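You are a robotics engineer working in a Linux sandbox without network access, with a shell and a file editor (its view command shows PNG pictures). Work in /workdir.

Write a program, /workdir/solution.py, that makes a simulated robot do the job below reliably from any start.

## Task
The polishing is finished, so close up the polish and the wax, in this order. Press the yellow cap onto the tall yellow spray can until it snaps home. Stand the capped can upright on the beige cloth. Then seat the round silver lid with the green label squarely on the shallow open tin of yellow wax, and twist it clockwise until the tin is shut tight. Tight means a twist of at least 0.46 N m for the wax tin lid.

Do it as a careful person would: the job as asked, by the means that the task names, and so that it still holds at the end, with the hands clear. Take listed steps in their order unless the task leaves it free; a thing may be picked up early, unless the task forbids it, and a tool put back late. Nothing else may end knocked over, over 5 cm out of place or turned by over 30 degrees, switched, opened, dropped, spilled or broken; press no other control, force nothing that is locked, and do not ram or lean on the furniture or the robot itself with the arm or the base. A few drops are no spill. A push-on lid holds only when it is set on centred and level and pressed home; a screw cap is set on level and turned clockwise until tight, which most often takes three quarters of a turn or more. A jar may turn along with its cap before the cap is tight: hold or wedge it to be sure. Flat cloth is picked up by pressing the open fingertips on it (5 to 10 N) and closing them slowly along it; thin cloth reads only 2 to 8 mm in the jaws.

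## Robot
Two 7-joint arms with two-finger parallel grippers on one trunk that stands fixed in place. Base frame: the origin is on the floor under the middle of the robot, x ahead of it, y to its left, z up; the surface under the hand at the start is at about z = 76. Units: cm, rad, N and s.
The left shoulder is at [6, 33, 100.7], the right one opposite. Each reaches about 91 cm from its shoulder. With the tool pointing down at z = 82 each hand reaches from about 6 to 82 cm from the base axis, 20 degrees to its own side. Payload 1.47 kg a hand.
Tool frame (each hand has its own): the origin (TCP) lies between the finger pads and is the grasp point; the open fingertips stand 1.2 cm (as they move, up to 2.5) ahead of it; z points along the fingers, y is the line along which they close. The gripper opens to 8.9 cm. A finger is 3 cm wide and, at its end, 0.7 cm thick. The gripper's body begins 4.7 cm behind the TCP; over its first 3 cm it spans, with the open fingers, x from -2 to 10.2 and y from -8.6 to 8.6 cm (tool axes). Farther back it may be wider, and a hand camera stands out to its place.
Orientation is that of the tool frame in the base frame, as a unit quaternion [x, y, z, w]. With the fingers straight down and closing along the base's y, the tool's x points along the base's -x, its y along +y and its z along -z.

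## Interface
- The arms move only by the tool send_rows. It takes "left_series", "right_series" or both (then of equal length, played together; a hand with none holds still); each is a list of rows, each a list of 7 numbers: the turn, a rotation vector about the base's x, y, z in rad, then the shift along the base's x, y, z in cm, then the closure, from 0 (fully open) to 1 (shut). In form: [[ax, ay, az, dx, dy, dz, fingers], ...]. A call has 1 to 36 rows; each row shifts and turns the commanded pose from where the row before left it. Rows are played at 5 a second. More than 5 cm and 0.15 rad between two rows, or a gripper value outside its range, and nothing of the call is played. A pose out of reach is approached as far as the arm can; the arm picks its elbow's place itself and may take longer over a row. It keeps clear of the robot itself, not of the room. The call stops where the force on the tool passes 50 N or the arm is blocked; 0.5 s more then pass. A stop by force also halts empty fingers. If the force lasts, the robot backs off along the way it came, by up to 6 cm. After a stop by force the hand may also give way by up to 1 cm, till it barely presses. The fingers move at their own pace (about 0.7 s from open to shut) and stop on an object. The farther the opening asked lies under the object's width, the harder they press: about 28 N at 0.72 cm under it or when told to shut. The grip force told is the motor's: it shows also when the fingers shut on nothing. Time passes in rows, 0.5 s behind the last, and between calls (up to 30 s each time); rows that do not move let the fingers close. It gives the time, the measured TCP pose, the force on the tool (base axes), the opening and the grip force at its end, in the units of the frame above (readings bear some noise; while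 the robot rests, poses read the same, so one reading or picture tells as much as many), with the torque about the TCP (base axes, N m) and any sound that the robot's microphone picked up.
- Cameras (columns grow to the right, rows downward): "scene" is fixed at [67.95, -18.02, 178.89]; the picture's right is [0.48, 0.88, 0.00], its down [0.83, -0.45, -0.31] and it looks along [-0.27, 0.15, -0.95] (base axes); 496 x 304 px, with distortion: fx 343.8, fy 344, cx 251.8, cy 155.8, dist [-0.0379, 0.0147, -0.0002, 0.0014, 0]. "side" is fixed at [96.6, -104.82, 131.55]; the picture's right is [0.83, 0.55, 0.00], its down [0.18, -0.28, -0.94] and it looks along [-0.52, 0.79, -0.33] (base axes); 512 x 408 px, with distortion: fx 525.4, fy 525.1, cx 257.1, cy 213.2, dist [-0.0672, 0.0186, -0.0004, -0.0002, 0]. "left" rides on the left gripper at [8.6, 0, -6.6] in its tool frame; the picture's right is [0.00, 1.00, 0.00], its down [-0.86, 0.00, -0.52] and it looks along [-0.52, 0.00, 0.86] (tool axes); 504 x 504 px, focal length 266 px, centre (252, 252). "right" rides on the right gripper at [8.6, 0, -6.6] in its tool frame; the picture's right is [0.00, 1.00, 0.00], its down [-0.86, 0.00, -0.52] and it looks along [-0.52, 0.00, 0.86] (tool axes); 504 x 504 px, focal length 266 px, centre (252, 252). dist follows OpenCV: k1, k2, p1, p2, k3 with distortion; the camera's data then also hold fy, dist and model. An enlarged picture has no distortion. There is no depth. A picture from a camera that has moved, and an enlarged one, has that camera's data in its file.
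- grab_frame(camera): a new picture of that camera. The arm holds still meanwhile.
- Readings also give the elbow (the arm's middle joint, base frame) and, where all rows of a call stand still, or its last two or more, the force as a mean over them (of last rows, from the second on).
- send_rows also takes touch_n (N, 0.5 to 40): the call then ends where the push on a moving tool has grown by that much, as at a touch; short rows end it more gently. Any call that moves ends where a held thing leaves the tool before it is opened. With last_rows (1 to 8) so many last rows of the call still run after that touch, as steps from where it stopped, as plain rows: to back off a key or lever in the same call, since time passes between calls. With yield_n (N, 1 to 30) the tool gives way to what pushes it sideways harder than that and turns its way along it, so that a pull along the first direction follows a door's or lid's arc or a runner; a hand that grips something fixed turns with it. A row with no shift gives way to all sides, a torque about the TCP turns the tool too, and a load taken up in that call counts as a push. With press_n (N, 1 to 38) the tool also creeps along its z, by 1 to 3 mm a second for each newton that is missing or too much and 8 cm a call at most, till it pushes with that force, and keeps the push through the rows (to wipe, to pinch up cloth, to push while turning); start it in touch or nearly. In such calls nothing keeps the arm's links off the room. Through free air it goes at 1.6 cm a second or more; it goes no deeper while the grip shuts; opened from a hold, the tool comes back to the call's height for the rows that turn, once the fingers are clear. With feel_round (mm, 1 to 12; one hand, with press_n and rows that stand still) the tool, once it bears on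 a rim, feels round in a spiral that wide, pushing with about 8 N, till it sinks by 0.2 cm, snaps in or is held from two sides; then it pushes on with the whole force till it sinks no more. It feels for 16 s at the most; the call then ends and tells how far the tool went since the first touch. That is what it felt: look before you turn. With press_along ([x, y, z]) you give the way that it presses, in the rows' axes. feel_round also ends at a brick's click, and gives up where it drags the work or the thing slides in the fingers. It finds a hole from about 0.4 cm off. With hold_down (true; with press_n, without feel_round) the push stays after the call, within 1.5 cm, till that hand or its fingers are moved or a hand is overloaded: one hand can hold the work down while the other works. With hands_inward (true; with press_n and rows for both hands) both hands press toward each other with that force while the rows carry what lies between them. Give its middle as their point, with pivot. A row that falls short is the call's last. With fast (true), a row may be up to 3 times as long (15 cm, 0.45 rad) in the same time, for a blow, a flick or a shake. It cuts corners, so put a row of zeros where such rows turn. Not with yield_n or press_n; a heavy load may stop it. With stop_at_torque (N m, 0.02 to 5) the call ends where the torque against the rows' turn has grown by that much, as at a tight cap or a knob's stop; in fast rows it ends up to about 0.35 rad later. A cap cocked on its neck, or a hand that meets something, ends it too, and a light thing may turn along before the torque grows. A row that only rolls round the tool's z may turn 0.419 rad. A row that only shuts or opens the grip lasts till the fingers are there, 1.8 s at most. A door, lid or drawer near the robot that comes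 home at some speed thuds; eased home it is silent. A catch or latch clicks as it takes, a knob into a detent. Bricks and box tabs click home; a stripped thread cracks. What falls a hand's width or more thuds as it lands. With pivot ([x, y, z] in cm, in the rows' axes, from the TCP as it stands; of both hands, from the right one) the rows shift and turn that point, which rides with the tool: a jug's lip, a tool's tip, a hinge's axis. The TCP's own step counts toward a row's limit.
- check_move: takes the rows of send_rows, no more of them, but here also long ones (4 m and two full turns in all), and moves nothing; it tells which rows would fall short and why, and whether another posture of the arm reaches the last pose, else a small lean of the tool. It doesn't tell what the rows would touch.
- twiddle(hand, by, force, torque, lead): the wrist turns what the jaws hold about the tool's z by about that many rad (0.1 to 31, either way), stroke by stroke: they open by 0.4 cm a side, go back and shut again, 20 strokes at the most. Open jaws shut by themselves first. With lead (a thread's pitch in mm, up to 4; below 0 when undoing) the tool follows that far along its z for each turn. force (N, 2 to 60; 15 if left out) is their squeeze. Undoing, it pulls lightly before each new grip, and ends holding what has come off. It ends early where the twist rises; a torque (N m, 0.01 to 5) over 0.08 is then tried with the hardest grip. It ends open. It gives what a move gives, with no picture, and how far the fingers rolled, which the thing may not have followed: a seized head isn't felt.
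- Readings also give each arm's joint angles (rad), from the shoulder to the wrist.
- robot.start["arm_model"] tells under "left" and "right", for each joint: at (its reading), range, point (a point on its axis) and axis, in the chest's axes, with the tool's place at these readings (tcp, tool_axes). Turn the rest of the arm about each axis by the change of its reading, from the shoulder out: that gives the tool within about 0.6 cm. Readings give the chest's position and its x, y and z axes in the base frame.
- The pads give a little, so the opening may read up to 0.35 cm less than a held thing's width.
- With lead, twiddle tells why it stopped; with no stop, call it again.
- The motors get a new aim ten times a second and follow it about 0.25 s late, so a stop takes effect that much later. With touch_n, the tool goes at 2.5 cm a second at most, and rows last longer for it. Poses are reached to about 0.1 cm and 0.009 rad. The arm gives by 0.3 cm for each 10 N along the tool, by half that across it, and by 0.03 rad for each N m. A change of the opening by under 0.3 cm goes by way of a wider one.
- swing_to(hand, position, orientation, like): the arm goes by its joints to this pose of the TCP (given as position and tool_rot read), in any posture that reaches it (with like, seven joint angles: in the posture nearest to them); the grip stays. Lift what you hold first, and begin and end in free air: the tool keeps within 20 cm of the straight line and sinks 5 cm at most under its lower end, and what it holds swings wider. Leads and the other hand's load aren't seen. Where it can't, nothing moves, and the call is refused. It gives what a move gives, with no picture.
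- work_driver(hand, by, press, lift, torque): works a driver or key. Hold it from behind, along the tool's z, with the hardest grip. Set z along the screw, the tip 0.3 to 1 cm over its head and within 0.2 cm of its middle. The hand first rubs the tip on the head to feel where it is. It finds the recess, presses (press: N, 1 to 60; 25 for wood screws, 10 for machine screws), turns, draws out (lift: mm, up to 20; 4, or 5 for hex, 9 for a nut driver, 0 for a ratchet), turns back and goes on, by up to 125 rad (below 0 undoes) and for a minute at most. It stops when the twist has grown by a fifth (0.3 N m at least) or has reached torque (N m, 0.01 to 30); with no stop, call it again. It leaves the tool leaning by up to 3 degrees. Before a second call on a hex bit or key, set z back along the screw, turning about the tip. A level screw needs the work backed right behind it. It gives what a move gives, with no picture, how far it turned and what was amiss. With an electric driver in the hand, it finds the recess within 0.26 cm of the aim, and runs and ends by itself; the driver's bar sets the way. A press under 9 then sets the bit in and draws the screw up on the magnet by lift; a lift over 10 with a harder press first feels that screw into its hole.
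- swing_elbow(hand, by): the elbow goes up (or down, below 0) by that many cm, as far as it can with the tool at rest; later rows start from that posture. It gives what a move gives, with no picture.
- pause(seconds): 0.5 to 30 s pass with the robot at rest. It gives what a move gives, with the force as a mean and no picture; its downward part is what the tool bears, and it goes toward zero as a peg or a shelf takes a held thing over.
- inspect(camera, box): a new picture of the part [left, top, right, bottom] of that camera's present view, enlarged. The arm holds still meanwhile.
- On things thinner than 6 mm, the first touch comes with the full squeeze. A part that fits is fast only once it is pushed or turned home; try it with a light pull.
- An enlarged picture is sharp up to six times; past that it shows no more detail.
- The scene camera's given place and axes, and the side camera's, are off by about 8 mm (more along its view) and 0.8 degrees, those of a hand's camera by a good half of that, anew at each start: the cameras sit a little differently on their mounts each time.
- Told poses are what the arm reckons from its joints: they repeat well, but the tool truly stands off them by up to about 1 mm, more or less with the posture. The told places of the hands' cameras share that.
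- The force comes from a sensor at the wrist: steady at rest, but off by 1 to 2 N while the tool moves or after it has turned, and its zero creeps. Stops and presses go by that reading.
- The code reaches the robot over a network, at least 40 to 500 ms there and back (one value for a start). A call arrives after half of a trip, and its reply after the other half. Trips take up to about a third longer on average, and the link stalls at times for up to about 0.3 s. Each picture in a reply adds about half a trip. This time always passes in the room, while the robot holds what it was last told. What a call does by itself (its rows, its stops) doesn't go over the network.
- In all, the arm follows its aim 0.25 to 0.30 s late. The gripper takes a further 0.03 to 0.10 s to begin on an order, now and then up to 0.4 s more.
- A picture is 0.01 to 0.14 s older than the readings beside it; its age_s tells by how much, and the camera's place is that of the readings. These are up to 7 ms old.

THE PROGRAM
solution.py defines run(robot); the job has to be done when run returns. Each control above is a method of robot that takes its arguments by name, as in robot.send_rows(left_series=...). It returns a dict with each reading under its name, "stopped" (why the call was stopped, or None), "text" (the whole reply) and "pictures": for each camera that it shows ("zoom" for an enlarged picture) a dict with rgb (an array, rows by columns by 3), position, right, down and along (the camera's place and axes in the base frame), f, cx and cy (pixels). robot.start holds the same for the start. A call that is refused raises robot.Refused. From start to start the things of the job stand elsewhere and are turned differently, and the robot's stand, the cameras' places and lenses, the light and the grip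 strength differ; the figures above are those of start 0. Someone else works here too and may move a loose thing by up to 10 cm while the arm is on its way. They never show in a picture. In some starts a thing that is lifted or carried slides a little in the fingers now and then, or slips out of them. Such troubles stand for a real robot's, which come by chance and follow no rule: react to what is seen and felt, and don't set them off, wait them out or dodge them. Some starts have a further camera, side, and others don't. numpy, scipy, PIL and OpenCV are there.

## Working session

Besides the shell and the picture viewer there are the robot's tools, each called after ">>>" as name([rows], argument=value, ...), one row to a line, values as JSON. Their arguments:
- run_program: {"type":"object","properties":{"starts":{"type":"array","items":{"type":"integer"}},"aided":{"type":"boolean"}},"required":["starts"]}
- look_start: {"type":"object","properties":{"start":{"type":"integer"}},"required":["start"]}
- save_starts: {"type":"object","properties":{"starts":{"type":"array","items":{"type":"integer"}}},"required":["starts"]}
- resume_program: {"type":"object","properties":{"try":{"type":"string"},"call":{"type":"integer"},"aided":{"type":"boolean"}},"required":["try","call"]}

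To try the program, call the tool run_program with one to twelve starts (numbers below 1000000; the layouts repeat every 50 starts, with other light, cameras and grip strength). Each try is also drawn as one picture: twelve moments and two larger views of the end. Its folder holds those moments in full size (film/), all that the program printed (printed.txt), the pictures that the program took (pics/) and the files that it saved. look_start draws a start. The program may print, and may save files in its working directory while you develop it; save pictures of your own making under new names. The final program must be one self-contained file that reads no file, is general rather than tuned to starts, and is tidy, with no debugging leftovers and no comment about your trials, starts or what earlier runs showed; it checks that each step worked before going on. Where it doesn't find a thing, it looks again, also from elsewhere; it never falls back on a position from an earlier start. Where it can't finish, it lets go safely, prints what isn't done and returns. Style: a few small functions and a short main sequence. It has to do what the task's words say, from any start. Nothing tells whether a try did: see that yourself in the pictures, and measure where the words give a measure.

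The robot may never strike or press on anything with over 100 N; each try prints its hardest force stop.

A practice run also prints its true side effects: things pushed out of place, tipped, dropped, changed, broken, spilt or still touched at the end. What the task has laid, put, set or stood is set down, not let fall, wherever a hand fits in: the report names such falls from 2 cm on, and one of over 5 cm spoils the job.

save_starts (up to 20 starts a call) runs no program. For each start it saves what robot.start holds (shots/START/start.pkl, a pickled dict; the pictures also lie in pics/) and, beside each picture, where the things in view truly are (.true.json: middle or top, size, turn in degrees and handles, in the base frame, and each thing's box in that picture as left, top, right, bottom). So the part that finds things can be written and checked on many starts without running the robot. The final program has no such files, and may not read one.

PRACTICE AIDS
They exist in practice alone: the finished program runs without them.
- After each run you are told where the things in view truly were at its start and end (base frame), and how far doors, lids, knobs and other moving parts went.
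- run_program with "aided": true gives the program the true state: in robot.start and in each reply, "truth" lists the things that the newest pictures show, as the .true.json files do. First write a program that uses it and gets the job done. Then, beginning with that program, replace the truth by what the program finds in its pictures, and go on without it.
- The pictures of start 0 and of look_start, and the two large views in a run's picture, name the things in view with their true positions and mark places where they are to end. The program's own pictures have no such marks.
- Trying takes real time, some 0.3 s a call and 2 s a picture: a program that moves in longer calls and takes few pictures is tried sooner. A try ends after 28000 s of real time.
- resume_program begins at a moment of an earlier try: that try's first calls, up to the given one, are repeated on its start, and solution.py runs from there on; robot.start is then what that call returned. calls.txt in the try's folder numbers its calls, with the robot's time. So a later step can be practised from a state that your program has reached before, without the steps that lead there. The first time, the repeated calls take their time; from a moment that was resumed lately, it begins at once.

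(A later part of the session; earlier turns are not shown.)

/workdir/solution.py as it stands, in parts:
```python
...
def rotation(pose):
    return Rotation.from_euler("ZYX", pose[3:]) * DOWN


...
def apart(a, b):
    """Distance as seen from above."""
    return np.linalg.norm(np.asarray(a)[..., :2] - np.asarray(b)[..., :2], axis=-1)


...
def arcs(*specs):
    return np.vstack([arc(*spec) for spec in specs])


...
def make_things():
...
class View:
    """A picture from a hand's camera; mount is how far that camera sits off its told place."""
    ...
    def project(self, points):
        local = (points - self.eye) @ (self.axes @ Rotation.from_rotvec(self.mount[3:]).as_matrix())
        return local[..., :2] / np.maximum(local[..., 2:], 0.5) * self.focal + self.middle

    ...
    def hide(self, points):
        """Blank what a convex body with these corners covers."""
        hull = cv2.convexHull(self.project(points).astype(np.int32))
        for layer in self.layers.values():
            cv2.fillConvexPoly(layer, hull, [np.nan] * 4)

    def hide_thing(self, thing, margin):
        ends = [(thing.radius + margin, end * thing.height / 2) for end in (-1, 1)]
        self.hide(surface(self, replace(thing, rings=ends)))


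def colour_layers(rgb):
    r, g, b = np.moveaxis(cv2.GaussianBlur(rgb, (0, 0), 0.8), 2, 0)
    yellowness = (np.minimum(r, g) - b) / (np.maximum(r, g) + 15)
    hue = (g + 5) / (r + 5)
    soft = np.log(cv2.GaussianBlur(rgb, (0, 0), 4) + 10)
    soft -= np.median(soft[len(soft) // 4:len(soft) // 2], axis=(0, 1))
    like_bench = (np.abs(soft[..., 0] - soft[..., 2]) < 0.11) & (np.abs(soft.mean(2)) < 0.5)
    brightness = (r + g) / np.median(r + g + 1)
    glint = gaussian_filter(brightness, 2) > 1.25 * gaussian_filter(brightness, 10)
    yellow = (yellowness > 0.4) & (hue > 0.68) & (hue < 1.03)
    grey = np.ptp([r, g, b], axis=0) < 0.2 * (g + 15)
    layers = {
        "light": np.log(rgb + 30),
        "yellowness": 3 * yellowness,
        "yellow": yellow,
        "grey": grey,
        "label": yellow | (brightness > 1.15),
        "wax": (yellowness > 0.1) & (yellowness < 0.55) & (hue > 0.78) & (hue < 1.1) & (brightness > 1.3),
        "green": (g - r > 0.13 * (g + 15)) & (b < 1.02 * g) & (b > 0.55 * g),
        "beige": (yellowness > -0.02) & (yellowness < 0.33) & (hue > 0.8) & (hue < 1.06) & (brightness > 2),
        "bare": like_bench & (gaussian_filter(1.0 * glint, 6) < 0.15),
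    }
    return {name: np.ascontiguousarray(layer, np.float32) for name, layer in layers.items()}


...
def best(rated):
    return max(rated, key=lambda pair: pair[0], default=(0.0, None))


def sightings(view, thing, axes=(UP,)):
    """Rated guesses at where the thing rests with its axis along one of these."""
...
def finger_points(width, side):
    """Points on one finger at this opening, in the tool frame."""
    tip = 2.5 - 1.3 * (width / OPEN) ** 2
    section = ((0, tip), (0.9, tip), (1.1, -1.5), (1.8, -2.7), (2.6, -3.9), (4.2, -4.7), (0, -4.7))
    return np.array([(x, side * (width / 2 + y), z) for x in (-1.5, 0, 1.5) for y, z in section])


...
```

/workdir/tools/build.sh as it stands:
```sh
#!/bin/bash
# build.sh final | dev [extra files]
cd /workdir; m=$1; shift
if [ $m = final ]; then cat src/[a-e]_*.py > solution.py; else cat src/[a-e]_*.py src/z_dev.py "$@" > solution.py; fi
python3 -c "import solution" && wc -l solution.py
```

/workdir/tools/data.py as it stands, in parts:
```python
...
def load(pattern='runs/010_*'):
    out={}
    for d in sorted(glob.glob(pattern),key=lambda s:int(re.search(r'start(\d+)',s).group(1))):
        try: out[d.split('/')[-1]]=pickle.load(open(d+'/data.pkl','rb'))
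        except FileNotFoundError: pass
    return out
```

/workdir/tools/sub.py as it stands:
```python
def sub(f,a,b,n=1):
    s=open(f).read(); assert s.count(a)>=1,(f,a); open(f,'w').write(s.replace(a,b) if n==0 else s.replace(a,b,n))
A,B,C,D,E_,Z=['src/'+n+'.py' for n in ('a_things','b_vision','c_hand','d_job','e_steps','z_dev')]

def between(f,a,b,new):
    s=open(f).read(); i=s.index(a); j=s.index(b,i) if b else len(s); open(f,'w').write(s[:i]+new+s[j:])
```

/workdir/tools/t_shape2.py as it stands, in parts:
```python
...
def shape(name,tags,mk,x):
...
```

View /workdir/exp/c130.png

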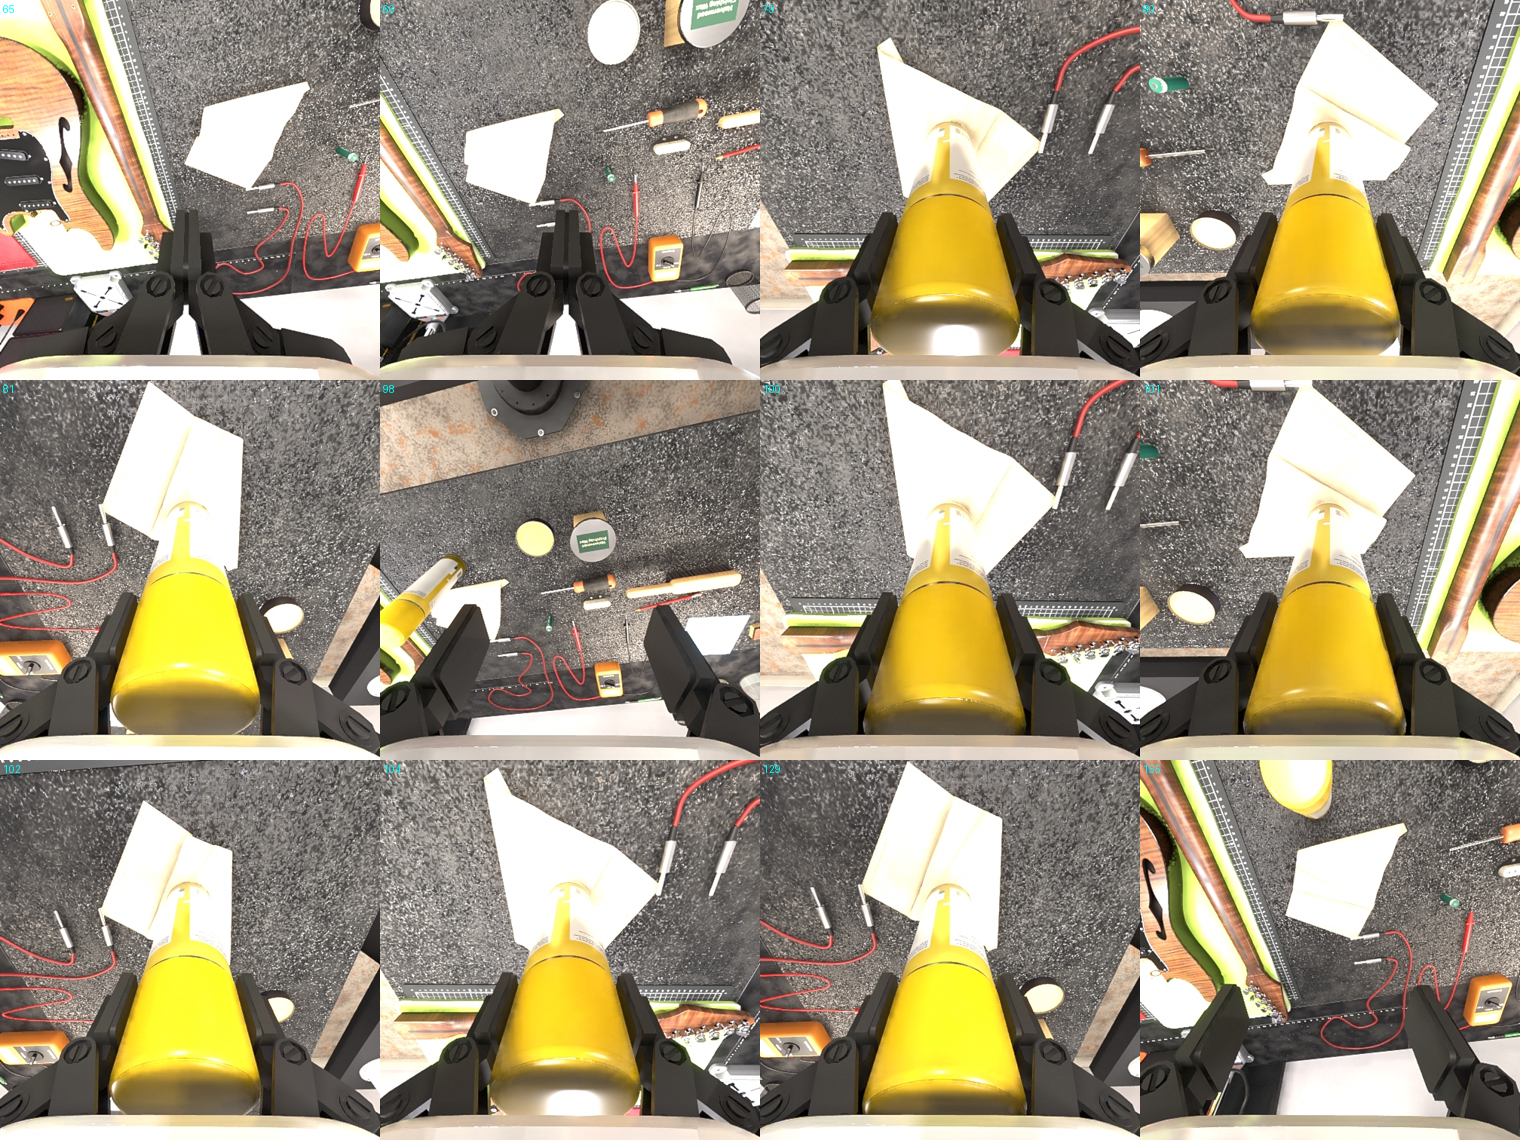

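```bash
cd /workdir && cat > tools/clothb.py <<'E'
import sys, glob, pickle; sys.path.insert(0, '.')
from solution import *
from multiprocessing import Pool
def one(f):
    D = pickle.load(open(f, 'rb')); out=[]
    for i, d in enumerate(D):
        T = d['truth']
        if 'polishing cloth' not in T or d['pic']['rgb'].shape[0]!=504 or d['pic']['f']>300: continue
        c = np.array(T['polishing cloth']['centre'])
        if apart(d['pose'], c) > 12: continue
        v = View(d['pic'], d['mount'])
        rgb = cv2.GaussianBlur(d['pic']['rgb'].astype(np.float32),(0,0),0.8)
        med = np.median(rgb[...,0]+rgb[...,1]+1)
        px = v.project(arcs((5,0),(6.5,0))+c).round().astype(int)
        px = px[(px>=0).all(1)&(px<504).all(1)]
        vals = rgb[px[:,1],px[:,0]]
        out.append((med, np.percentile(vals[:,0]+vals[:,1],60)))
    out=np.array(out)
    if not len(out): return f
    r=out[:,1]/out[:,0]
    return f"{f[5:17]} n{len(out)} med {out[:,0].min():.0f}-{out[:,0].max():.0f} cloth {out[:,1].min():.0f}-{out[:,1].max():.0f} ratio {r.min():.2f}-{r.max():.2f}"
with Pool(6) as p: print(*p.map(one, sorted(glob.glob('runs/047_*/data.pkl')+glob.glob('runs/051_*/data.pkl'))), sep='\n')
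E
python3 tools/clothb.py; ls runs/*/data.pkl | wc -l; ls runs/*/data.pkl | cut -c6-8 | uniq -c | tr '\n' ' '; nproc
```

```text
047_start103 n4 med 178-187 cloth 498-506 ratio 2.70-2.80
047_start105 n4 med 166-178 cloth 464-497 ratio 2.72-2.90
047_start107 n5 med 155-207 cloth 412-510 ratio 2.47-2.79
047_start108 n4 med 175-183 cloth 491-495 ratio 2.70-2.82
047_start110 n4 med 181-195 cloth 488-506 ratio 2.59-2.70
047_start118 n4 med 165-179 cloth 455-501 ratio 2.70-2.84
047_start42/ n4 med 186-198 cloth 494-498 ratio 2.49-2.67
047_start43/ n5 med 172-189 cloth 466-509 ratio 2.67-2.79
047_start44/ n4 med 168-187 cloth 478-510 ratio 2.71-2.84
047_start46/ n5 med 168-194 cloth 459-508 ratio 2.62-2.78
047_start73/ n4 med 170-190 cloth 425-492 ratio 2.50-2.66
047_start84/ n4 med 188-206 cloth 493-508 ratio 2.47-2.63
051_start119 n10 med 175-206 cloth 462-509 ratio 2.48-2.65
051_start120 n5 med 150-178 cloth 427-504 ratio 2.73-2.86
051_start121 n4 med 176-185 cloth 470-509 ratio 2.63-2.78
051_start122 n3 med 162-193 cloth 448-504 ratio 2.62-2.76
051_start123 n4 med 168-185 cloth 466-509 ratio 2.71-2.80
051_start124 n4 med 157-183 cloth 452-506 ratio 2.71-2.88
051_start125 n5 med 172-195 cloth 486-509 ratio 2.60-2.82
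051_start126 n3 med 176-198 cloth 473-507 ratio 2.56-2.69
051_start127 n4 med 154-170 cloth 451-484 ratio 2.81-2.93
051_start128 n4 med 202-229 cloth 491-508 ratio 2.22-2.51
051_start129 n4 med 159-177 cloth 459-500 ratio 2.82-2.97
051_start130 n31 med 242-325 cloth 509-510 ratio 1.57-2.10
198
      2 008      10 010       2 011       4 012       4 013       3 014       6 015       6 016       6 017       6 018       8 019       4 020      10 021       8 022      12 023       1 024       3 025       1 026       1 027       1 028      12 029       1 030       1 031       1 032       1 033       1 034      12 035       1 036       1 037      12 038       1 039       1 040      12 041       1 042       1 043       2 045       1 046      12 047       6 048       4 049       4 050      12 051 2
```

```bash
cd /workdir && cat > tools/expo.py <<'E'
import glob, numpy as np, os, re
from PIL import Image
seen={}
for r in sorted(glob.glob('runs/*_start*')):
    s=int(r.split('start')[1])
    fs=[f for f in sorted(glob.glob(r+'/pics/*right.png'))]
    if len(fs)<12 or s in seen: continue
    m=[np.median(np.asarray(Image.open(f).convert('RGB'),float)[::4,::4],axis=(0,1)) for f in fs[::4][:12]]
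    m=np.array(m); seen[s]=(r[5:8],(m[:,0]+m[:,1]).mean(), (m[:,0]/m[:,2]).mean())
print(len(seen))
print(' '.join(f"{s}({v[0]}):{v[1]:.0f}/{v[2]:.2f}" for s,v in sorted(seen.items(), key=lambda kv: kv[1][1])))
E
python3 tools/expo.py; ls shots | wc -l; cat src/c_hand.py
```

```text
117
82(038):73/1.14 3(010):128/1.13 116(041):135/1.06 45(044):138/1.03 23(021):140/1.09 0(010):141/1.08 86(038):145/1.17 1(008):145/1.05 9(010):145/1.06 33(022):146/1.23 10(010):146/1.03 4(008):147/1.12 35(022):148/1.17 129(051):148/1.23 26(021):149/1.12 74(035):150/1.20 6(010):151/1.10 73(035):151/1.21 7(010):152/1.19 65(029):153/1.16 64(029):153/1.17 8(010):154/1.02 81(035):155/1.22 120(051):155/1.22 15(019):155/1.19 14(018):156/1.04 72(035):156/1.18 105(038):156/1.20 76(035):156/1.25 47(044):157/1.12 48(044):157/1.14 106(038):158/1.19 2(010):158/1.13 102(038):158/1.11 117(041):158/1.26 44(044):159/1.07 124(051):159/1.14 21(021):159/1.16 55(023):160/1.21 71(035):160/1.11 69(029):161/1.06 79(035):162/1.16 123(051):162/1.09 5(010):162/1.22 53(023):162/1.11 109(041):162/1.11 67(029):163/1.20 63(029):163/1.14 108(041):163/1.09 118(041):164/1.12 19(018):164/1.04 127(051):164/1.12 75(035):164/1.16 46(044):165/1.04 36(022):166/1.21 78(035):166/1.19 101(038):166/1.09 16(019):167/1.20 103(038):167/1.13 85(038):168/1.10 115(041):168/1.20 28(021):168/1.22 17(018):168/1.25 114(041):168/1.06 122(051):168/1.15 27(021):169/1.10 62(029):169/1.25 57(023):169/1.21 41(044):169/1.18 80(035):172/1.20 70(035):172/1.09 121(051):173/1.18 107(041):174/1.16 119(051):174/0.98 51(023):174/1.20 61(029):174/1.21 126(051):174/1.14 54(023):174/1.24 31(022):175/1.10 34(022):175/1.08 110(041):175/0.97 60(029):175/1.16 30(022):177/1.08 40(044):178/1.24 43(044):178/1.11 13(018):178/1.14 22(021):179/1.30 125(051):179/1.29 24(021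):179/1.20 39(044):180/1.12 100(038):180/1.14 37(044):182/1.14 128(051):182/1.20 50(023):183/1.09 56(023):184/1.06 84(038):185/1.27 58(023):185/1.06 68(029):186/1.28 104(038):186/1.17 18(019):186/1.16 32(022):187/1.20 66(029):188/1.22 77(035):188/1.14 29(021):191/1.06 111(041):191/1.23 42(044):191/1.26 112(041):195/1.16 52(023):196/1.11 59(023):196/1.19 20(021):201/1.15 83(038):208/1.09 11(010):209/1.05 12(019):214/1.22 25(021):224/1.15 38(044):226/1.15 113(041):230/1.14 130(051):278/1.22
20
# ---------------------------------------------------------------- moving

CAMERA = np.array([8.6, 0.0, -6.6])   # in the tool frame
CAMERA_AXES = np.array([[0, 1, 0], [-0.86, 0, -0.52], [-0.52, 0, 0.86]])
ARM_LENGTH, WRIST_BEHIND, WRIST_ASIDE = 64.0, 24.7, 7.6
OPEN = 8.9
CAN_WEIGHT = 3.1                      # N
GAP = 1.8                             # kept between what moves and what stands
CLEAR_Z = 102.5                       # the fingers pass over the standing can
SWING_Z = 106.5                       # they still do where a swing sinks
CIRCUIT = ((0.3, (-3, 0, 5)), (1.6, (2, 6, 0)), (3.1, (-4, 0, 0)), (4.4, (2, -6, 0)))   # yaw, tool point


def finger_points(width, side):
    """Points on one finger at this opening, in the tool frame."""
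    tip = 2.5 - 1.3 * (width / OPEN) ** 2
    section = ((0, tip), (0.9, tip), (1.1, -1.5), (1.8, -2.7), (2.6, -3.9), (4.2, -4.7), (0, -4.7))
    return np.array([(x, side * (width / 2 + y), z) for x in (-1.5, 0, 1.5) for y, z in section])


def hand_points(width):
    """Points on the fingers, the gripper's body, the camera and the wrist, in the tool frame."""
    body = product((-3, 3), np.linspace(-1, 1, 7) * (width / 2 + 4.2), (-5.5, -9))
    camera = product((5, 7.5, 10.2), (-2.5, 0, 2.5), (-6.3, -11))
    wrist = arcs(*[(4.5, z) for z in range(-28, -9, 4)])
    return np.vstack([finger_points(width, 1), finger_points(width, -1), *body, *camera, wrist])


def clearance(poses, width, things):
    """The least gap between the hand at any of these poses and the things."""
    shape = hand_points(width)
    points = np.vstack([rotation(pose).apply(shape) + pose[:3] for pose in poses])
    return min((np.maximum(apart(points, thing.centre) - thing.radius, points[:, 2] - thing.top).min()
                for thing in things), default=np.inf)


def lift_to_clear(pose, width, things):
    """How much higher the hand has to be to pass over the things."""
    points = rotation(pose).apply(hand_points(width)) + pose[:3]
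    return max(np.max(thing.top + GAP - points[:, 2], initial=0, where=apart(points, thing.centre) < thing.radius + GAP)
               for thing in things)


class Hand:
    """One arm with its gripper, its camera and what it holds."""

    def __init__(self, robot, name, sounds):
        self.robot, self.name, self.sounds = robot, name, sounds
        self.side = 1 if name == "left" else -1
        self.shoulder = np.array([6.0, 33.0 * self.side, 100.7])
        self.home = pose_at((33, 8 + 42 * self.side), 110, 0.7 * self.side)
        self.closure, self.held, self.grasp = 0.0, None, None
        self.mount, self.calibrated, self.camera_offsets = np.zeros(6), False, []
        self.read(robot.start)
        self.aim = self.pose.copy()

    def read(self, reply):
        angles = (Rotation.from_quat(reply[f"{self.name}_tool_rot"]) * DOWN.inv()).as_euler("ZYX")
        angles[0] = self.wrap(angles[0])
        self.pose = np.r_[reply[f"{self.name}_position"], angles]
        self.force = np.array(reply[f"{self.name}_contact_force"])
        self.torque = np.array(reply[f"{self.name}_wrist_torque"])
        self.width = reply[f"{self.name}_gripper_width"]

    def listen(self, reply):
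        heard = re.findall(r"\b(snap|pop)", "".join(re.findall("heard:.*", reply["text"])))
        self.sounds += heard
        if heard[-1:] == ["pop"]:
            raise Setback("the cap came off the can")
        return reply

    def wrap(self, yaw):
        """The same yaw within the turn that this wrist can make."""
        return self.side * ((self.side * yaw + 0.5) % (2 * np.pi) - 0.5)

    def within_reach(self, pose):
        """The pose, drawn in toward the shoulder if the wrist would lie too far out."""
        inward = self.shoulder - pose[:3]
        x, y, z = rotation(pose).inv().apply(inward)
        excess = max(0.0, np.hypot(np.hypot(x, y) - WRIST_ASIDE, z + WRIST_BEHIND) - ARM_LENGTH)
        return np.r_[pose[:2] + 1.2 * excess * inward[:2] / np.hypot(*inward[:2]), pose[2:]]

    def series(self, poses):
        rows = [[*(rotation(b) * rotation(a).inv()).as_rotvec(), *(b - a)[:3], self.closure]
                for a, b in zip([self.aim, *poses], poses)]
        return {f"{self.name}_series": np.array(rows).tolist()}

    def arrived(self, reply, goal):
        """Take in the reply to a move, and keep track of what is held."""
        self.read(reply)
        short = np.abs(self.pose - goal) > np.repeat([0.12, 0.012], 3)
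        self.aim = np.array(self.pose if reply["stopped"] or short.any() else goal)
        thing = self.held
        if thing:
            offset, thing.axis = rotation(self.pose).apply(self.grasp)
            thing.centre = self.pose[:3] + offset
            if "left the tool" in (reply["stopped"] or "") or self.width < 2 * thing.radius - 0.9:
                self.held = None
        self.listen(reply)
        if thing and not self.held:
            raise Setback(f"the {thing.name} slipped out of the fingers")

    def send(self, poses, **options):
        """Play these poses; tells whether an awaited touch ended the move."""
        reply = self.robot.send_rows(**self.series(poses), **options)
        self.arrived(reply, poses[-1])
        if reply["stopped"] and not options:
            raise Setback(f"the {self.name} arm was stopped: {reply['stopped']}")
        if "out of reach" in reply["text"] and np.abs(self.pose - poses[-1]).max() > 0.5:
            raise Setback(f"the {self.name} arm fell short")
        return bool(reply["stopped"])

    def move(self, goal, step=4.0, turn=0.14, **options):
        change = goal - self.aim
        count = int(max(np.linalg.norm(change[:3]) / step, np.abs(change[3:]).sum() / turn)) + 1
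        path = np.linspace(self.aim, goal, count + 1)[1:]
        return any(self.send(path[first:first + 36], **options) for first in range(0, count, 36))

    def to_height(self, z, step=2.0, **options):
        return self.move(np.r_[self.aim[:2], z, self.aim[3:]], step, **options)

    def lower(self, z, touch_n):
        """Go down slowly; tells whether something was touched on the way."""
        return self.to_height(z, 0.3, touch_n=touch_n)

    def high_over(self, pose):
        return self.within_reach(np.r_[pose[:2], max(pose[2], SWING_Z), pose[3:]])

    def rise(self):
        if self.aim[2] < SWING_Z - 0.3:
            self.move(self.high_over(self.aim), 2.5)

    def swing(self, goal):
        """Go by the joints into the posture that has the elbow on top, or else straight."""
        x, y, _ = goal[:3] - self.shoulder
        bearing = -self.side * np.arctan2(y, x)
        like = np.array([bearing + 0.15, 0, -0.15, 1.8, 0, 1.5, bearing + self.side * goal[3] - np.pi])
        try:
            self.arrived(self.robot.swing_to(hand=self.name, position=goal[:3].tolist(), like=like.tolist(),
                                             orientation=rotation(goal).as_quat().tolist()), goal)
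        except self.robot.Refused:
            for pose in np.linspace(self.aim, goal, 9)[1:]:
                self.move(self.within_reach(pose))

    def travel(self, goal):
        """Go to a pose, over the top of everything unless it is close by."""
        if apart(goal, self.aim) > 2 or np.abs(goal - self.aim)[3:].max() > 0.2:
            self.rise()
            self.swing(self.high_over(goal))
        if np.abs(goal - self.aim).max() > 0.3 and self.move(goal, 0.5, touch_n=8):
            raise Setback(f"the {self.name} hand met something on its way")

    def jaws(self, closure):
        self.closure, self.held = closure, None
        self.send([self.aim])

    def grip(self, thing):
        self.jaws(1)
        if abs(self.width - 2 * thing.radius) > 0.5:
            raise Setback(f"the fingers missed the {thing.name}")
        self.hold(thing)

    def hold(self, thing):
        """Note how the thing sits between the fingers."""
        self.grasp = rotation(self.pose).inv().apply([thing.centre - self.pose[:3], thing.axis]) * [1, 0, 1]
        self.grasp[1] /= np.linalg.norm(self.grasp[1])
        self.held = thing

    @property
    def holds_across(self):
        """Whether a long thing is held so that it reaches out of the camera's picture."""
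        return abs(self.grasp[1, 0]) * self.held.height > 13

    def bears_weight(self):
        """Whether the wrist, at rest, feels the can hanging from it."""
        self.send([self.aim] * 3)
        return self.force[2] < -0.4 * CAN_WEIGHT

    def check_load(self):
        """A can whose weight has left the wrist stands on the bench, and must not be dragged along."""
        thing = self.held
        if thing.heavy and not self.holds_across and not self.bears_weight():
            self.held = None
            raise Setback(f"the {thing.name} slid down to the bench")

    def view_of(self, reply, camera):
        """The picture without the gripper's body, and with the camera placed by the tool's told pose."""
        view = View(self.listen(reply)["pictures"][camera], self.mount)
        self.camera_offsets.append(view.origin - self.pose[:3] - rotation(self.pose).apply(CAMERA))
        view.origin = view.origin - np.mean(self.camera_offsets, axis=0)
        view.hide(rotation(self.pose).apply(list(product((0, 3.9), (-8, 8), (-8, -4.5)))) + self.pose[:3])
        return view

    def blank_fingers(self, view):
        for side in (-1, 1):
            view.hide(rotation(self.pose).apply(finger_points(self.width, side)) + self.pose[:3])
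        return view

    def look(self):
        """A picture without the fingers and what they hold."""
        view = self.view_of(self.robot.grab_frame(camera=self.name), self.name)
        if self.held and not self.holds_across:
            self.check_grasp(view)
            view.hide_thing(self.held, 0.15)
        return self.blank_fingers(view)

    def look_closely(self, thing):
        """An enlarged picture of where the thing is expected."""
        size = np.hypot(thing.radius, thing.height / 2) if thing.lying else thing.radius
        around = arcs((size + 2, thing.half_height + 1), (size + 2, -thing.half_height)) + thing.centre
        local = (rotation(self.pose).inv().apply(around - self.pose[:3]) - CAMERA) @ CAMERA_AXES.T
        pixels = np.clip(252 + 266 * local[:, :2] / local[:, 2:], 20, 484)
        box = [int(edge) for edge in (*pixels.min(0) - 8, *pixels.max(0) + 8)]
        return self.blank_fingers(self.view_of(self.robot.inspect(camera=self.name, box=box), "zoom"))

    def look_round(self, thing):
        """Enlarged pictures of the thing from four sides."""
        views = []
        for yaw, tool_point in CIRCUIT:
            go = self.move if views else self.travel
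            go(self.within_reach(pose_at(thing.centre, CLEAR_Z, yaw * self.side, 0, tool_point)))
            views.append(self.look_closely(thing))
        return views

    def check_grasp(self, view):
        """See whether the held thing has slid or swung between the pads."""
        thing, tcp = self.held, self.pose[:3]
        x, y, z = rotation(self.pose).as_matrix().T
        guesses = [replace(thing)]
        for angle, depth in product(np.linspace(-0.6, 0.6, 9), np.arange(min(thing.height + 1, 4))):
            offset, axis = Rotation.from_rotvec(angle * y).apply([thing.centre - tcp, thing.axis])
            centres = tcp + offset + depth * z + np.outer(np.linspace(-2.5, 2.5, 21), x)
            weights = colour_match(view, replace(thing, axis=axis), centres) ** 4 + 1e-9
            guesses.append(replace(thing, axis=axis, centre=np.average(centres, 0, weights)))
        (score, unmoved), *moved = [rate([view], guess, np.vstack([SHIFT, [0, 0, 0, *y]]), 0.5, first=0.7)
                                    for guess in guesses]
        _, guess = best([(1.2 * score + 0.05, unmoved), *moved])
        slid, swung = np.linalg.norm(guess.centre - thing.centre), guess.axis @ thing.axis < np.cos(0.09)
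        if swung or slid > 0.35 + 0.03 * thing.height:
            thing.centre, thing.axis = guess.centre, guess.axis
            self.hold(thing)
        if swung or slid > 1.0:
            if thing.centre[2] - thing.half_height < BENCH + 1:
                self.held = None
            raise Setback(f"the {thing.name} slid in the fingers")
```

```bash
cd /workdir && python3 - <<'E'
import sys; sys.path.insert(0,'tools')
from sub import *
sub(B,'''        "beige": (yellowness > -0.02) & (yellowness < 0.33) & (hue > 0.8) & (hue < 1.06) & (brightness > 2),
''','''        "beige": (yellowness > -0.02) & (yellowness < 0.33) & (hue > 0.8) & (hue < 1.06) & pale,
''')
sub(B,'''    layers = {
''','''    pale = (brightness > 2) | (r + g > 470)   # the latter for a picture so bright that pale things burn out
    layers = {
''')
E
bash tools/build.sh final; cat > tools/gain.py <<'E'
import sys, glob, pickle; sys.path.insert(0, '.')
from solution import *
from multiprocessing import Pool
NAMES = {'spray can': 'furniture polish can', 'capped can': 'furniture polish can', 'yellow cap': 'lid', 'wax tin': 'wax tin', 'tin lid': 'wax tin lid', 'cloth': 'polishing cloth'}
def view(d, gain, mount=None):
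    pic = dict(d['pic']); pic['rgb'] = np.clip(pic['rgb'] * gain, 0, 255)
    v = View(pic, d['mount'].copy())
    P = d['pose']
    v.hide(rotation(P).apply(list(product((0, 3.9), (-8, 8), (-8, -4.5)))) + P[:3])
    for side in (-1, 1): v.hide(rotation(P).apply(finger_points(d['width'], side)) + P[:3])
    if d['held']:
        t = {t.name: t for t in make_things()}[d['held'][0]]; t.centre, t.axis = d['held'][1:]; v.hide_thing(t, 0.15)
    return v
def one(a):
    f, gain = a
    D = pickle.load(open(f'runs/{f}/data.pkl', 'rb')); can, capped, cap, tin, lid, cloth = make_things(); out = []
    T = D[12]['truth']
    vs = [view(d, gain) for d in D[:5]]
    for t in (can, cap, tin, lid):
        s, g = best(p for v in vs for p in sightings(v, t))
        out.append(f"{t.name} {s:.2f} e{apart(g.centre, T[NAMES[t.name]]['centre']) if g else -1:.1f}")
    cl = []
    for i, d in enumerate(D[:110]):
        if 'polishing cloth' in d['truth'] and d['pic']['f'] < 300:
            c = d['truth']['polishing cloth']['centre']
            if apart(d['pose'], c) < 13:
                s, g = best(sightings(view(d, gain), cloth))
                cl.append(f"{'H' if d['held'] else ''}{s:.2f}/{apart(g.centre, c) if g else -1:.1f}")
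    return f"{f} x{gain} " + '; '.join(out) + '\n    cloth ' + ' '.join(cl)
if __name__ == '__main__':
    with Pool(2) as p: print(*p.map(one, [('051_start130', 1.0), ('051_start130', 1.15), ('041_start113', 1.0), ('041_start113', 1.3), ('051_start128', 1.0), ('051_start128', 1.5), ('038_start82', 1.0), ('041_start116', 1.0), ('041_start116', 0.6)]), sep='\n')
E
time python3 tools/gain.py
```

```text
1172 solution.py
051_start130 x1.0 spray can 0.70 e0.1; yellow cap 0.81 e0.1; wax tin 0.83 e0.2; tin lid 0.64 e0.1
    cloth 1.00/1.7 H0.69/4.4 H1.00/1.2 H1.00/2.1 H1.00/1.7 1.00/2.1 0.97/2.4 H1.00/2.1 H1.00/0.8 H1.00/2.1 H0.97/2.1 H0.87/0.9 H0.97/2.4 H1.00/1.7 H1.00/1.6
051_start130 x1.15 spray can 0.71 e0.1; yellow cap 0.73 e0.1; wax tin 0.47 e0.3; tin lid 0.63 e0.1
    cloth 1.00/1.7 H0.85/45.6 H1.00/1.2 H1.00/2.1 H1.00/1.7 1.00/2.4 0.97/2.4 H1.00/2.1 H1.00/0.8 H1.00/1.7 H1.00/2.4 H0.87/0.9 H1.00/2.4 H1.00/1.7 H1.00/0.5
041_start113 x1.0 spray can 0.79 e0.2; yellow cap 0.77 e0.1; wax tin 0.69 e0.1; tin lid 0.60 e0.7
    cloth 0.99/1.7 H0.96/1.5 0.76/2.2 0.76/2.2
041_start113 x1.3 spray can 0.78 e0.1; yellow cap 0.45 e0.1; wax tin 0.43 e0.3; tin lid 0.60 e0.6
    cloth 1.00/1.7 H0.96/1.5 0.79/0.0 0.79/0.0
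051_start128 x1.0 spray can 0.69 e0.4; yellow cap 0.75 e0.2; wax tin 0.98 e0.2; tin lid 0.57 e0.4
    cloth 1.00/2.1 H0.97/1.0 0.76/0.9 0.74/0.9
051_start128 x1.5 spray can 0.70 e0.4; yellow cap 0.33 e0.4; wax tin 0.15 e16.7; tin lid 0.58 e0.4
    cloth 1.00/2.1 H1.00/1.0 0.76/0.9 0.76/0.9
038_start82 x1.0 spray can 0.75 e0.3; yellow cap 0.96 e0.2; wax tin 0.53 e0.2; tin lid 0.69 e0.4
    cloth 1.00/2.1 H1.00/1.3 0.61/0.8 0.61/1.0
041_start116 x1.0 spray can 0.64 e0.2; yellow cap 0.86 e0.2; wax tin 0.75 e0.2; tin lid 0.68 e0.3
    cloth 1.00/2.4 H1.00/1.7 0.70/1.0 0.72/0.6
041_start116 x0.6 spray can 0.63 e0.2; yellow cap 0.86 e0.2; wax tin 0.77 e0.2; tin lid 0.62 e0.4
    cloth 1.00/2.4 H1.00/1.7 0.73/1.0 0.72/0.6
real	0m29.194s
user	0m52.118s
sys	0m2.376s
```

```bash
cd /workdir && cat > tools/gain2.py <<'E'
import sys; sys.path.insert(0,'tools')
from gain import *
def two(a):
    f, gain = a
    D = pickle.load(open(f'runs/{f}/data.pkl', 'rb')); can, capped, cap, tin, lid, cloth = make_things(); out = []
    c = D[-1]['truth']['polishing cloth']['centre']
    for i, d in enumerate(D[:100]):
        if d['tag'] != 'tour': continue
        ss = [p for p in sightings(view(d, gain), cloth) if apart(p[1].centre, (6,-33)) < 75]
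        t = best(p for p in ss if apart(p[1].centre, c) < 5)[0]
        s, g = best(p for p in ss if apart(p[1].centre, c) >= 5)
        if s > 0.4: out.append(f"p{i} true {t:.2f} false {s:.2f}@{g.centre[:2]}")
    return f"{f} x{gain} cloth {c[:2]} " + '; '.join(out)
with Pool(2) as p: print(*p.map(two, [('051_start130', 1.0), ('051_start130', 1.15), ('041_start113', 1.0), ('041_start113', 1.3), ('051_start128', 1.0), ('051_start128', 1.5)]), sep='\n')
E
python3 tools/gain2.py; python3 - <<'E'
import glob, pickle, numpy as np
seen={}
for f in sorted(glob.glob('/workdir/runs/0[345]*/data.pkl')):
    s=int(f.split('start')[1].split('/')[0])%50
    if s in seen: continue
    D=pickle.load(open(f,'rb'))
    for d in D:
        if 'polishing cloth' in d['truth']: seen[s]=d['truth']['polishing cloth']['centre'][:2]; break
print(sorted(seen.items()))
E
```

```text
051_start130 x1.0 cloth [61.9, -22.1] p5 true 1.00 false 0.48@[ 67.5 -30.5]; p71 true 1.00 false 0.41@[ 73.5 -49. ]; p84 true 0.00 false 0.86@[ 20.5 -46. ]
051_start130 x1.15 cloth [61.9, -22.1] p2 true 0.75 false 0.69@[ 21.5 -20. ]; p3 true 1.00 false 0.72@[ 24.5 -40.5]; p4 true 0.99 false 0.75@[ 29. -50.]; p5 true 1.00 false 0.79@[ 20.  -28.5]; p10 true 0.74 false 0.67@[ 21.5 -16.5]; p39 true 0.00 false 0.49@[ 21.  -13.5]; p46 true 0.00 false 0.70@[ 22.  -15.5]; p51 true 0.97 false 0.70@[ 27.5 -50. ]; p60 true 1.00 false 0.48@[ 21.5 -15.5]; p71 true 1.00 false 0.70@[ 28.  -49.5]; p72 true 1.00 false 0.61@[ 21. -38.]; p73 true 1.00 false 0.79@[ 21.5 -19. ]; p84 true 0.00 false 0.83@[ 22. -34.]; p89 true 1.00 false 0.43@[ 62.5 -16. ]; p90 true 0.97 false 0.43@[42.5 -8. ]; p91 true 1.00 false 0.45@[ 56.5 -19.5]; p92 true 0.67 false 0.41@[ 74.5 -42. ]; p96 true 0.56 false 0.70@[ 28.5 -50. ]; p97 true 0.51 false 0.59@[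 21.  -37.5]; p98 true 0.88 false 0.58@[ 23.5 -22. ]
041_start113 x1.0 cloth [66.5, -27.0] p3 true 0.99 false 0.50@[ 67. -37.]; p5 true 1.00 false 0.44@[ 69.5 -36.5]; p49 true 0.73 false 0.42@[ 61.5 -26. ]; p56 true 0.69 false 0.42@[ 61.5 -26. ]
041_start113 x1.3 cloth [66.5, -27.0] p0 true 0.00 false 0.96@[27.5 12.5]; p1 true 0.00 false 1.00@[25.  0.]; p2 true 0.00 false 0.79@[ 25.  -23.5]; p3 true 1.00 false 0.50@[ 67.5 -37. ]; p4 true 0.99 false 0.48@[ 26.  -34.5]; p5 true 1.00 false 0.70@[ 25. -25.]; p10 true 0.83 false 0.63@[ 25. -21.]; p15 true 0.00 false 0.41@[ 20.  -16.5]; p20 true 0.98 false 0.69@[ 23.5 -34.5]; p29 true 1.00 false 0.42@[ 20.5 -16.5]; p44 true 0.76 false 0.96@[ 27. -14.]; p49 true 0.93 false 0.55@[ 21. -32.]; p56 true 0.87 false 0.46@[ 61.5 -26. ]
051_start128 x1.0 cloth [56.7, -32.0] p2 true 1.00 false 0.47@[ 59. -26.]; p3 true 0.97 false 0.49@[ 63. -39.]; p5 true 1.00 false 0.62@[ 57.  -41.5]; p22 true 1.00 false 0.85@[ 58.  -26.5]; p36 true 1.00 false 0.57@[ 51.5 -38.5]; p56 true 0.79 false 0.63@[ 56. -41.]; p63 true 0.76 false 0.43@[ 57.5 -26.5]
051_start128 x1.5 cloth [56.7, -32.0] p2 true 1.00 false 0.47@[ 59. -26.]; p4 true 1.00 false 0.52@[ 20.  -44.5]; p5 true 1.00 false 0.62@[ 57.  -41.5]; p22 true 1.00 false 0.83@[ 58.  -26.5]; p36 true 1.00 false 0.61@[ 51.5 -38.5]; p56 true 0.91 false 0.68@[ 56. -41.]; p63 true 0.92 false 0.60@[ 61.  -41.5]
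[(0, [61.6, -32.0]), (1, [56.6, -27.0]), (2, [56.6, -27.0]), (3, [61.6, -22.0]), (4, [66.6, -22.0]), (5, [61.6, -27.0]), (6, [56.6, -22.0]), (7, [66.6, -27.0]), (8, [56.6, -27.0]), (9, [61.6, -27.0]), (10, [61.6, -32.0]), (11, [61.6, -22.0]), (12, [56.6, -32.0]), (13, [66.5, -26.9]), (14, [61.6, -27.0]), (15, [56.6, -27.0]), (16, [56.6, -32.0]), (17, [61.6, -27.0]), (18, [66.6, -32.0]), (19, [56.6, -32.0]), (20, [61.6, -27.0]), (21, [61.6, -27.0]), (22, [66.6, -22.0]), (23, [56.6, -27.0]), (24, [61.6, -22.0]), (25, [61.6, -27.0]), (26, [66.6, -22.0]), (27, [61.6, -27.0]), (28, [56.6, -32.0]), (29, [61.6, -27.0]), (30, [61.6, -22.0]), (31, [66.6, -27.0]), (32, [61.6, -32.0]), (33, [56.6, -32.0]), (34, [66.6, -32.0]), (35, [56.6, -32.0]), (36, [66.6, -27.0]), (37, [56.6, -32.0]), (38, [61.6, -22.0]), (39, [66.6, -27.0]), (40, [61.6, -27.0]), (41, [56.6, -22.0]), (42, [61.6, -32.0]), (43, [56.6, -27.0]), (44, [61.6, -27.0]), (45, [56.6, -27.0]), (46, [61.6, -32.0]), (48, [56.6, -27.0])]
```

```bash
cd /workdir && bash tools/build.sh dev
```

```text
1239 solution.py
```

>>> run_program(starts=[130], aided=true)

```text
start 130: the program ran to its end; ended at 553 s after 252 calls; force stops 0; side effects: polish/cap on the floor; picture: runs/052_start130/film.png
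truly, at the start (base frame, cm): furniture polish can middle [36.3, 39.3, 85.7], turned 15.0 degrees; polishing cloth middle [61.6, -22.0, 76.8], its own corners [[55.6, -9.0, 76.1], [63.4, -24.1, 76.1], [65.9, -34.9, 76.1], [75.4, -20.9, 76.1]], 70% lying open; wax tin middle [44.8, 1.3, 77.1], turned 89.0 degrees; wax tin lid middle [45.0, 13.0, 83.5], turned -90.0 degrees; lid middle [41.0, -15.0, 78.6], turned -90.0 degrees; maple test block middle [45.0, 13.0, 79.5], turned -90.0 degrees
truly, at the end (base frame, cm): furniture polish can middle [36.9, 21.0, 85.7], turned 15.0 degrees; polishing cloth middle [61.6, -22.0, 76.8], its own corners [[55.6, -9.0, 76.1], [63.4, -24.1, 76.1], [65.9, -34.9, 76.1], [75.4, -20.9, 76.1]], 70% lying open; wax tin middle [44.8, 1.3, 77.1], turned 89.0 degrees; guitar neck middle [63.9, -45.7, 78.7], turned -90.0 degrees; bench brush middle [61.8, 31.9, 78.3], turned -90.0 degrees
truly, parts that move: first tuning key turns from 0 (shut) to 360 (open) degrees: 0 at the start, 0 to 0 on the way, 0 at the end
```

```bash
cd /workdir && grep -n -E "^(Setback|Not|Done)" runs/052_start130/printed.txt; n=$(grep -n "Setback: the yellow cap" runs/052_start130/printed.txt | head -1 | cut -d: -f1); sed -n "$((n-14)),$((n+22))p" runs/052_start130/printed.txt | cut -c1-230 | sed 's/ q \[.*\]//' 
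```

```text
75:Setback: the yellow cap slipped out of the fingers
114:Setback: the yellow cap is nowhere to be seen
141:Setback: the yellow cap is nowhere to be seen
168:Setback: the yellow cap is nowhere to be seen
178:Not done: cap the can, stand can on cloth, tighten the lid
# examine p31 True [0.73, 0.77] yellow cap [ 40.99 -15.03  78.6 ] tilt 0.0 ERR [-0.01 -0.03  0.  ] true tilt 0
   r 159.6 [ 34.66 -14.97 102.5    1.89  -0.    -0.  ] f [-0.5  0.2 -0.3] t [-0.04 -0.06  0.  ] w 8.9 0.0
   r 160.8 [ 34.67 -14.98 106.54   1.89  -0.    -0.  ] f [-0.6  0.3 -0.4] t [-0.05 -0.09  0.  ] w 8.9 0.1
   r 164.8 [ 40.99 -15.05 106.53  -1.57  -0.    -0.  ] f [-0.8  0.3 -0.3] t [-0.05 -0.11  0.  ] w 8.9 0.1
   r 172.8 [ 40.98 -15.05  88.5   -1.57  -0.    -0.  ] f [0.1 0.  0.4] t [-0.01  0.    0.  ] w 8.9 0.2 touch_n=8
   r 175.4 [ 41.02 -15.01  84.17  -1.57   0.     0.01] f [-0.1  0.6  0.4] t [-0.09 -0.02  0.  ] w 8.9 0.2 touch_n=8
# spot p32 True [0.73, 0.87] yellow cap [ 41.01 -15.03  78.6 ] tilt 0.0 ERR [ 0.01 -0.03  0.  ] true tilt 0
   r 176.9 [ 40.98 -15.03  83.37  -1.57   0.     0.01] f [ 0.  -0.1 -0.1] t [0.02 0.   0.  ] w 8.9 0.0
   r 180.9 [ 40.99 -15.    78.68  -1.57   0.     0.01] f [-0.4 -0.4  0.2] t [ 0.07 -0.06  0.  ] w 8.9 0.2 touch_n=4
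   r 182.9 [ 41.01 -15.01  78.73  -1.57   0.     0.01] f [ 0.2 -0.3 -0.1] t [0.04 0.03 0.  ] w 5.7 26.0
   r 184.5 [ 41.   -15.05  82.11  -1.57   0.     0.01] f [-0.2 -0.2 -0.3] t [ 0.02 -0.03 -0.01] w 5.7 25.9
   r 188.3 [35.93  2.38 96.46 -1.56  0.    0.  ] f [ 0.  -0.3 -0.3] t [0.04 0.01 0.  ] w 5.7 25.8
# check_grasp p33 0.99 [-0.03  0.13  0.  ] yellow cap [35.93  2.36 96.33] tilt 0.3 ERR [-0.07 -0.04 -0.07] true tilt 0
   r 193.3 [ 36.97  15.55 102.34  -1.57   0.01   0.  ] f [-0.3 -0.1 -0.8] t [ 0.01 -0.02  0.  ] w 0.0 20.5 heard: thud, thud stopped in row 14 (right hand): the held thing left the too
Setback: the yellow cap slipped out of the fingers
   r 194.7 [ 36.97  15.49 106.62  -1.57   0.01   0.  ] f [-0.2 -0.2  0.2] t [ 0.03 -0.02  0.  ] w 0.0 20.6
   l 195.7 [ 33.01  50.04 109.99   0.7    0.    -0.  ] f [ 0.1 -0.6  0.1] t [ 0.1  -0.01  0.  ] w 8.9 0.0
   r 198.8 [ 33.   -34.04 110.02  -0.7    0.    -0.  ] f [-0.2 -0.2  0.5] t [ 0.02 -0.04 -0.01] w 0.0 20.4
   r 200.6 [ 32.98 -34.02 109.98  -0.7    0.     0.  ] f [-0.1 -0.3  0.3] t [ 0.03  0.   -0.01] w 8.9 0.1
   l 201.6 [ 33.    50.04 109.99   0.7    0.    -0.  ] f [ 0.3 -0.1  0.3] t [ 0.03  0.03 -0.01] w 8.9 0.0
   r 204.8 [ 29.99  20.94 111.04  -0.2   -0.    -0.  ] f [ 0.1 -0.4  0.2] t [0.06 0.01 0.  ] w 8.9 0.0
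   r 210.8 [ 34.1   21.83 107.51  -0.3   -0.     0.  ] f [-0.1 -0.3  0. ] t [ 0.04 -0.01  0.  ] w 8.9 0.1
   r 214.0 [ 30.78  19.14 102.48  -1.6   -0.     0.  ] f [-0.5  0.  -0.5] t [ 0.01 -0.05 -0.01] w 8.9 0.0
   r 217.6 [ 40.86  21.16 102.52  -3.1   -0.    -0.  ] f [-0.3 -0.3 -0.2] t [ 0.05 -0.06  0.  ] w 8.9 0.1
   r 220.8 [ 30.51  21.06 102.53   1.88   0.    -0.  ] f [-0.2  0.  -0.3] t [ 0.   -0.02  0.  ] w 8.9 0.1
   r 223.9 [ 30.52  21.04 106.47   1.88   0.    -0.  ] f [-0.3  0.  -0.1] t [ 0.   -0.04  0.  ] w 8.9 0.1
   r 229.4 [ 29.88  20.99 111.07  -0.2   -0.    -0.  ] f [ 0.  -0.5  0.3] t [ 0.06  0.   -0.01] w 8.9 0.0
   r 231.2 [ 34.14  21.87 107.52  -0.3   -0.     0.  ] f [ 0.  -0.4  0.1] t [ 0.07 -0.01 -0.02] w 8.9 0.1
   r 234.4 [ 30.91  19.1  102.52  -1.6   -0.    -0.  ] f [-0.3 -0.3 -0.3] t [ 0.04 -0.05  0.01] w 8.9 0.1
   r 237.9 [ 40.96  21.13 102.54  -3.1    0.     0.  ] f [-0.2 -0.3 -0.3] t [ 0.03 -0.05 -0.01] w 8.9 0.1
   r 241.4 [ 30.65  20.99 102.54   1.89  -0.     0.  ] f [-0.1  0.  -0.3] t [ 0.02 -0.02 -0.01] w 8.9 0.0
# examine p43 True [0.67, 0.66] spray can [36.91 20.99 85.75] tilt 0.0 ERR [ 0.01 -0.01  0.05] true tilt 0
   r 243.3 [ 30.63  20.96 106.47   1.89  -0.    -0.  ] f [-0.3  0.  -0.6] t [ 0.   -0.06 -0.01] w 8.9 0.0
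   r 248.9 [ 29.92  15.53 111.07  -0.19   0.    -0.  ] f [ 0.  -0.4  0.3] t [ 0.06  0.   -0.01] w 8.9 0.0
   r 256.3 [ 37.97 -24.88 110.97  -0.2    0.     0.  ] f [ 0.  -0.4  0.2] t [ 0.06 -0.01 -0.01] w 8.9 0.0
   r 262.4 [ 38.01  -7.87 110.98  -0.2    0.    -0.  ] f [ 0.2 -0.6  0.5] t [0.08 0.02 0.  ] w 8.9 0.2
   r 269.3 [ 38.05   9.93 110.97  -0.2   -0.     0.  ] f [ 0.  -0.3  0.2] t [ 0.05 -0.01 -0.01] w 8.9 0.2
```

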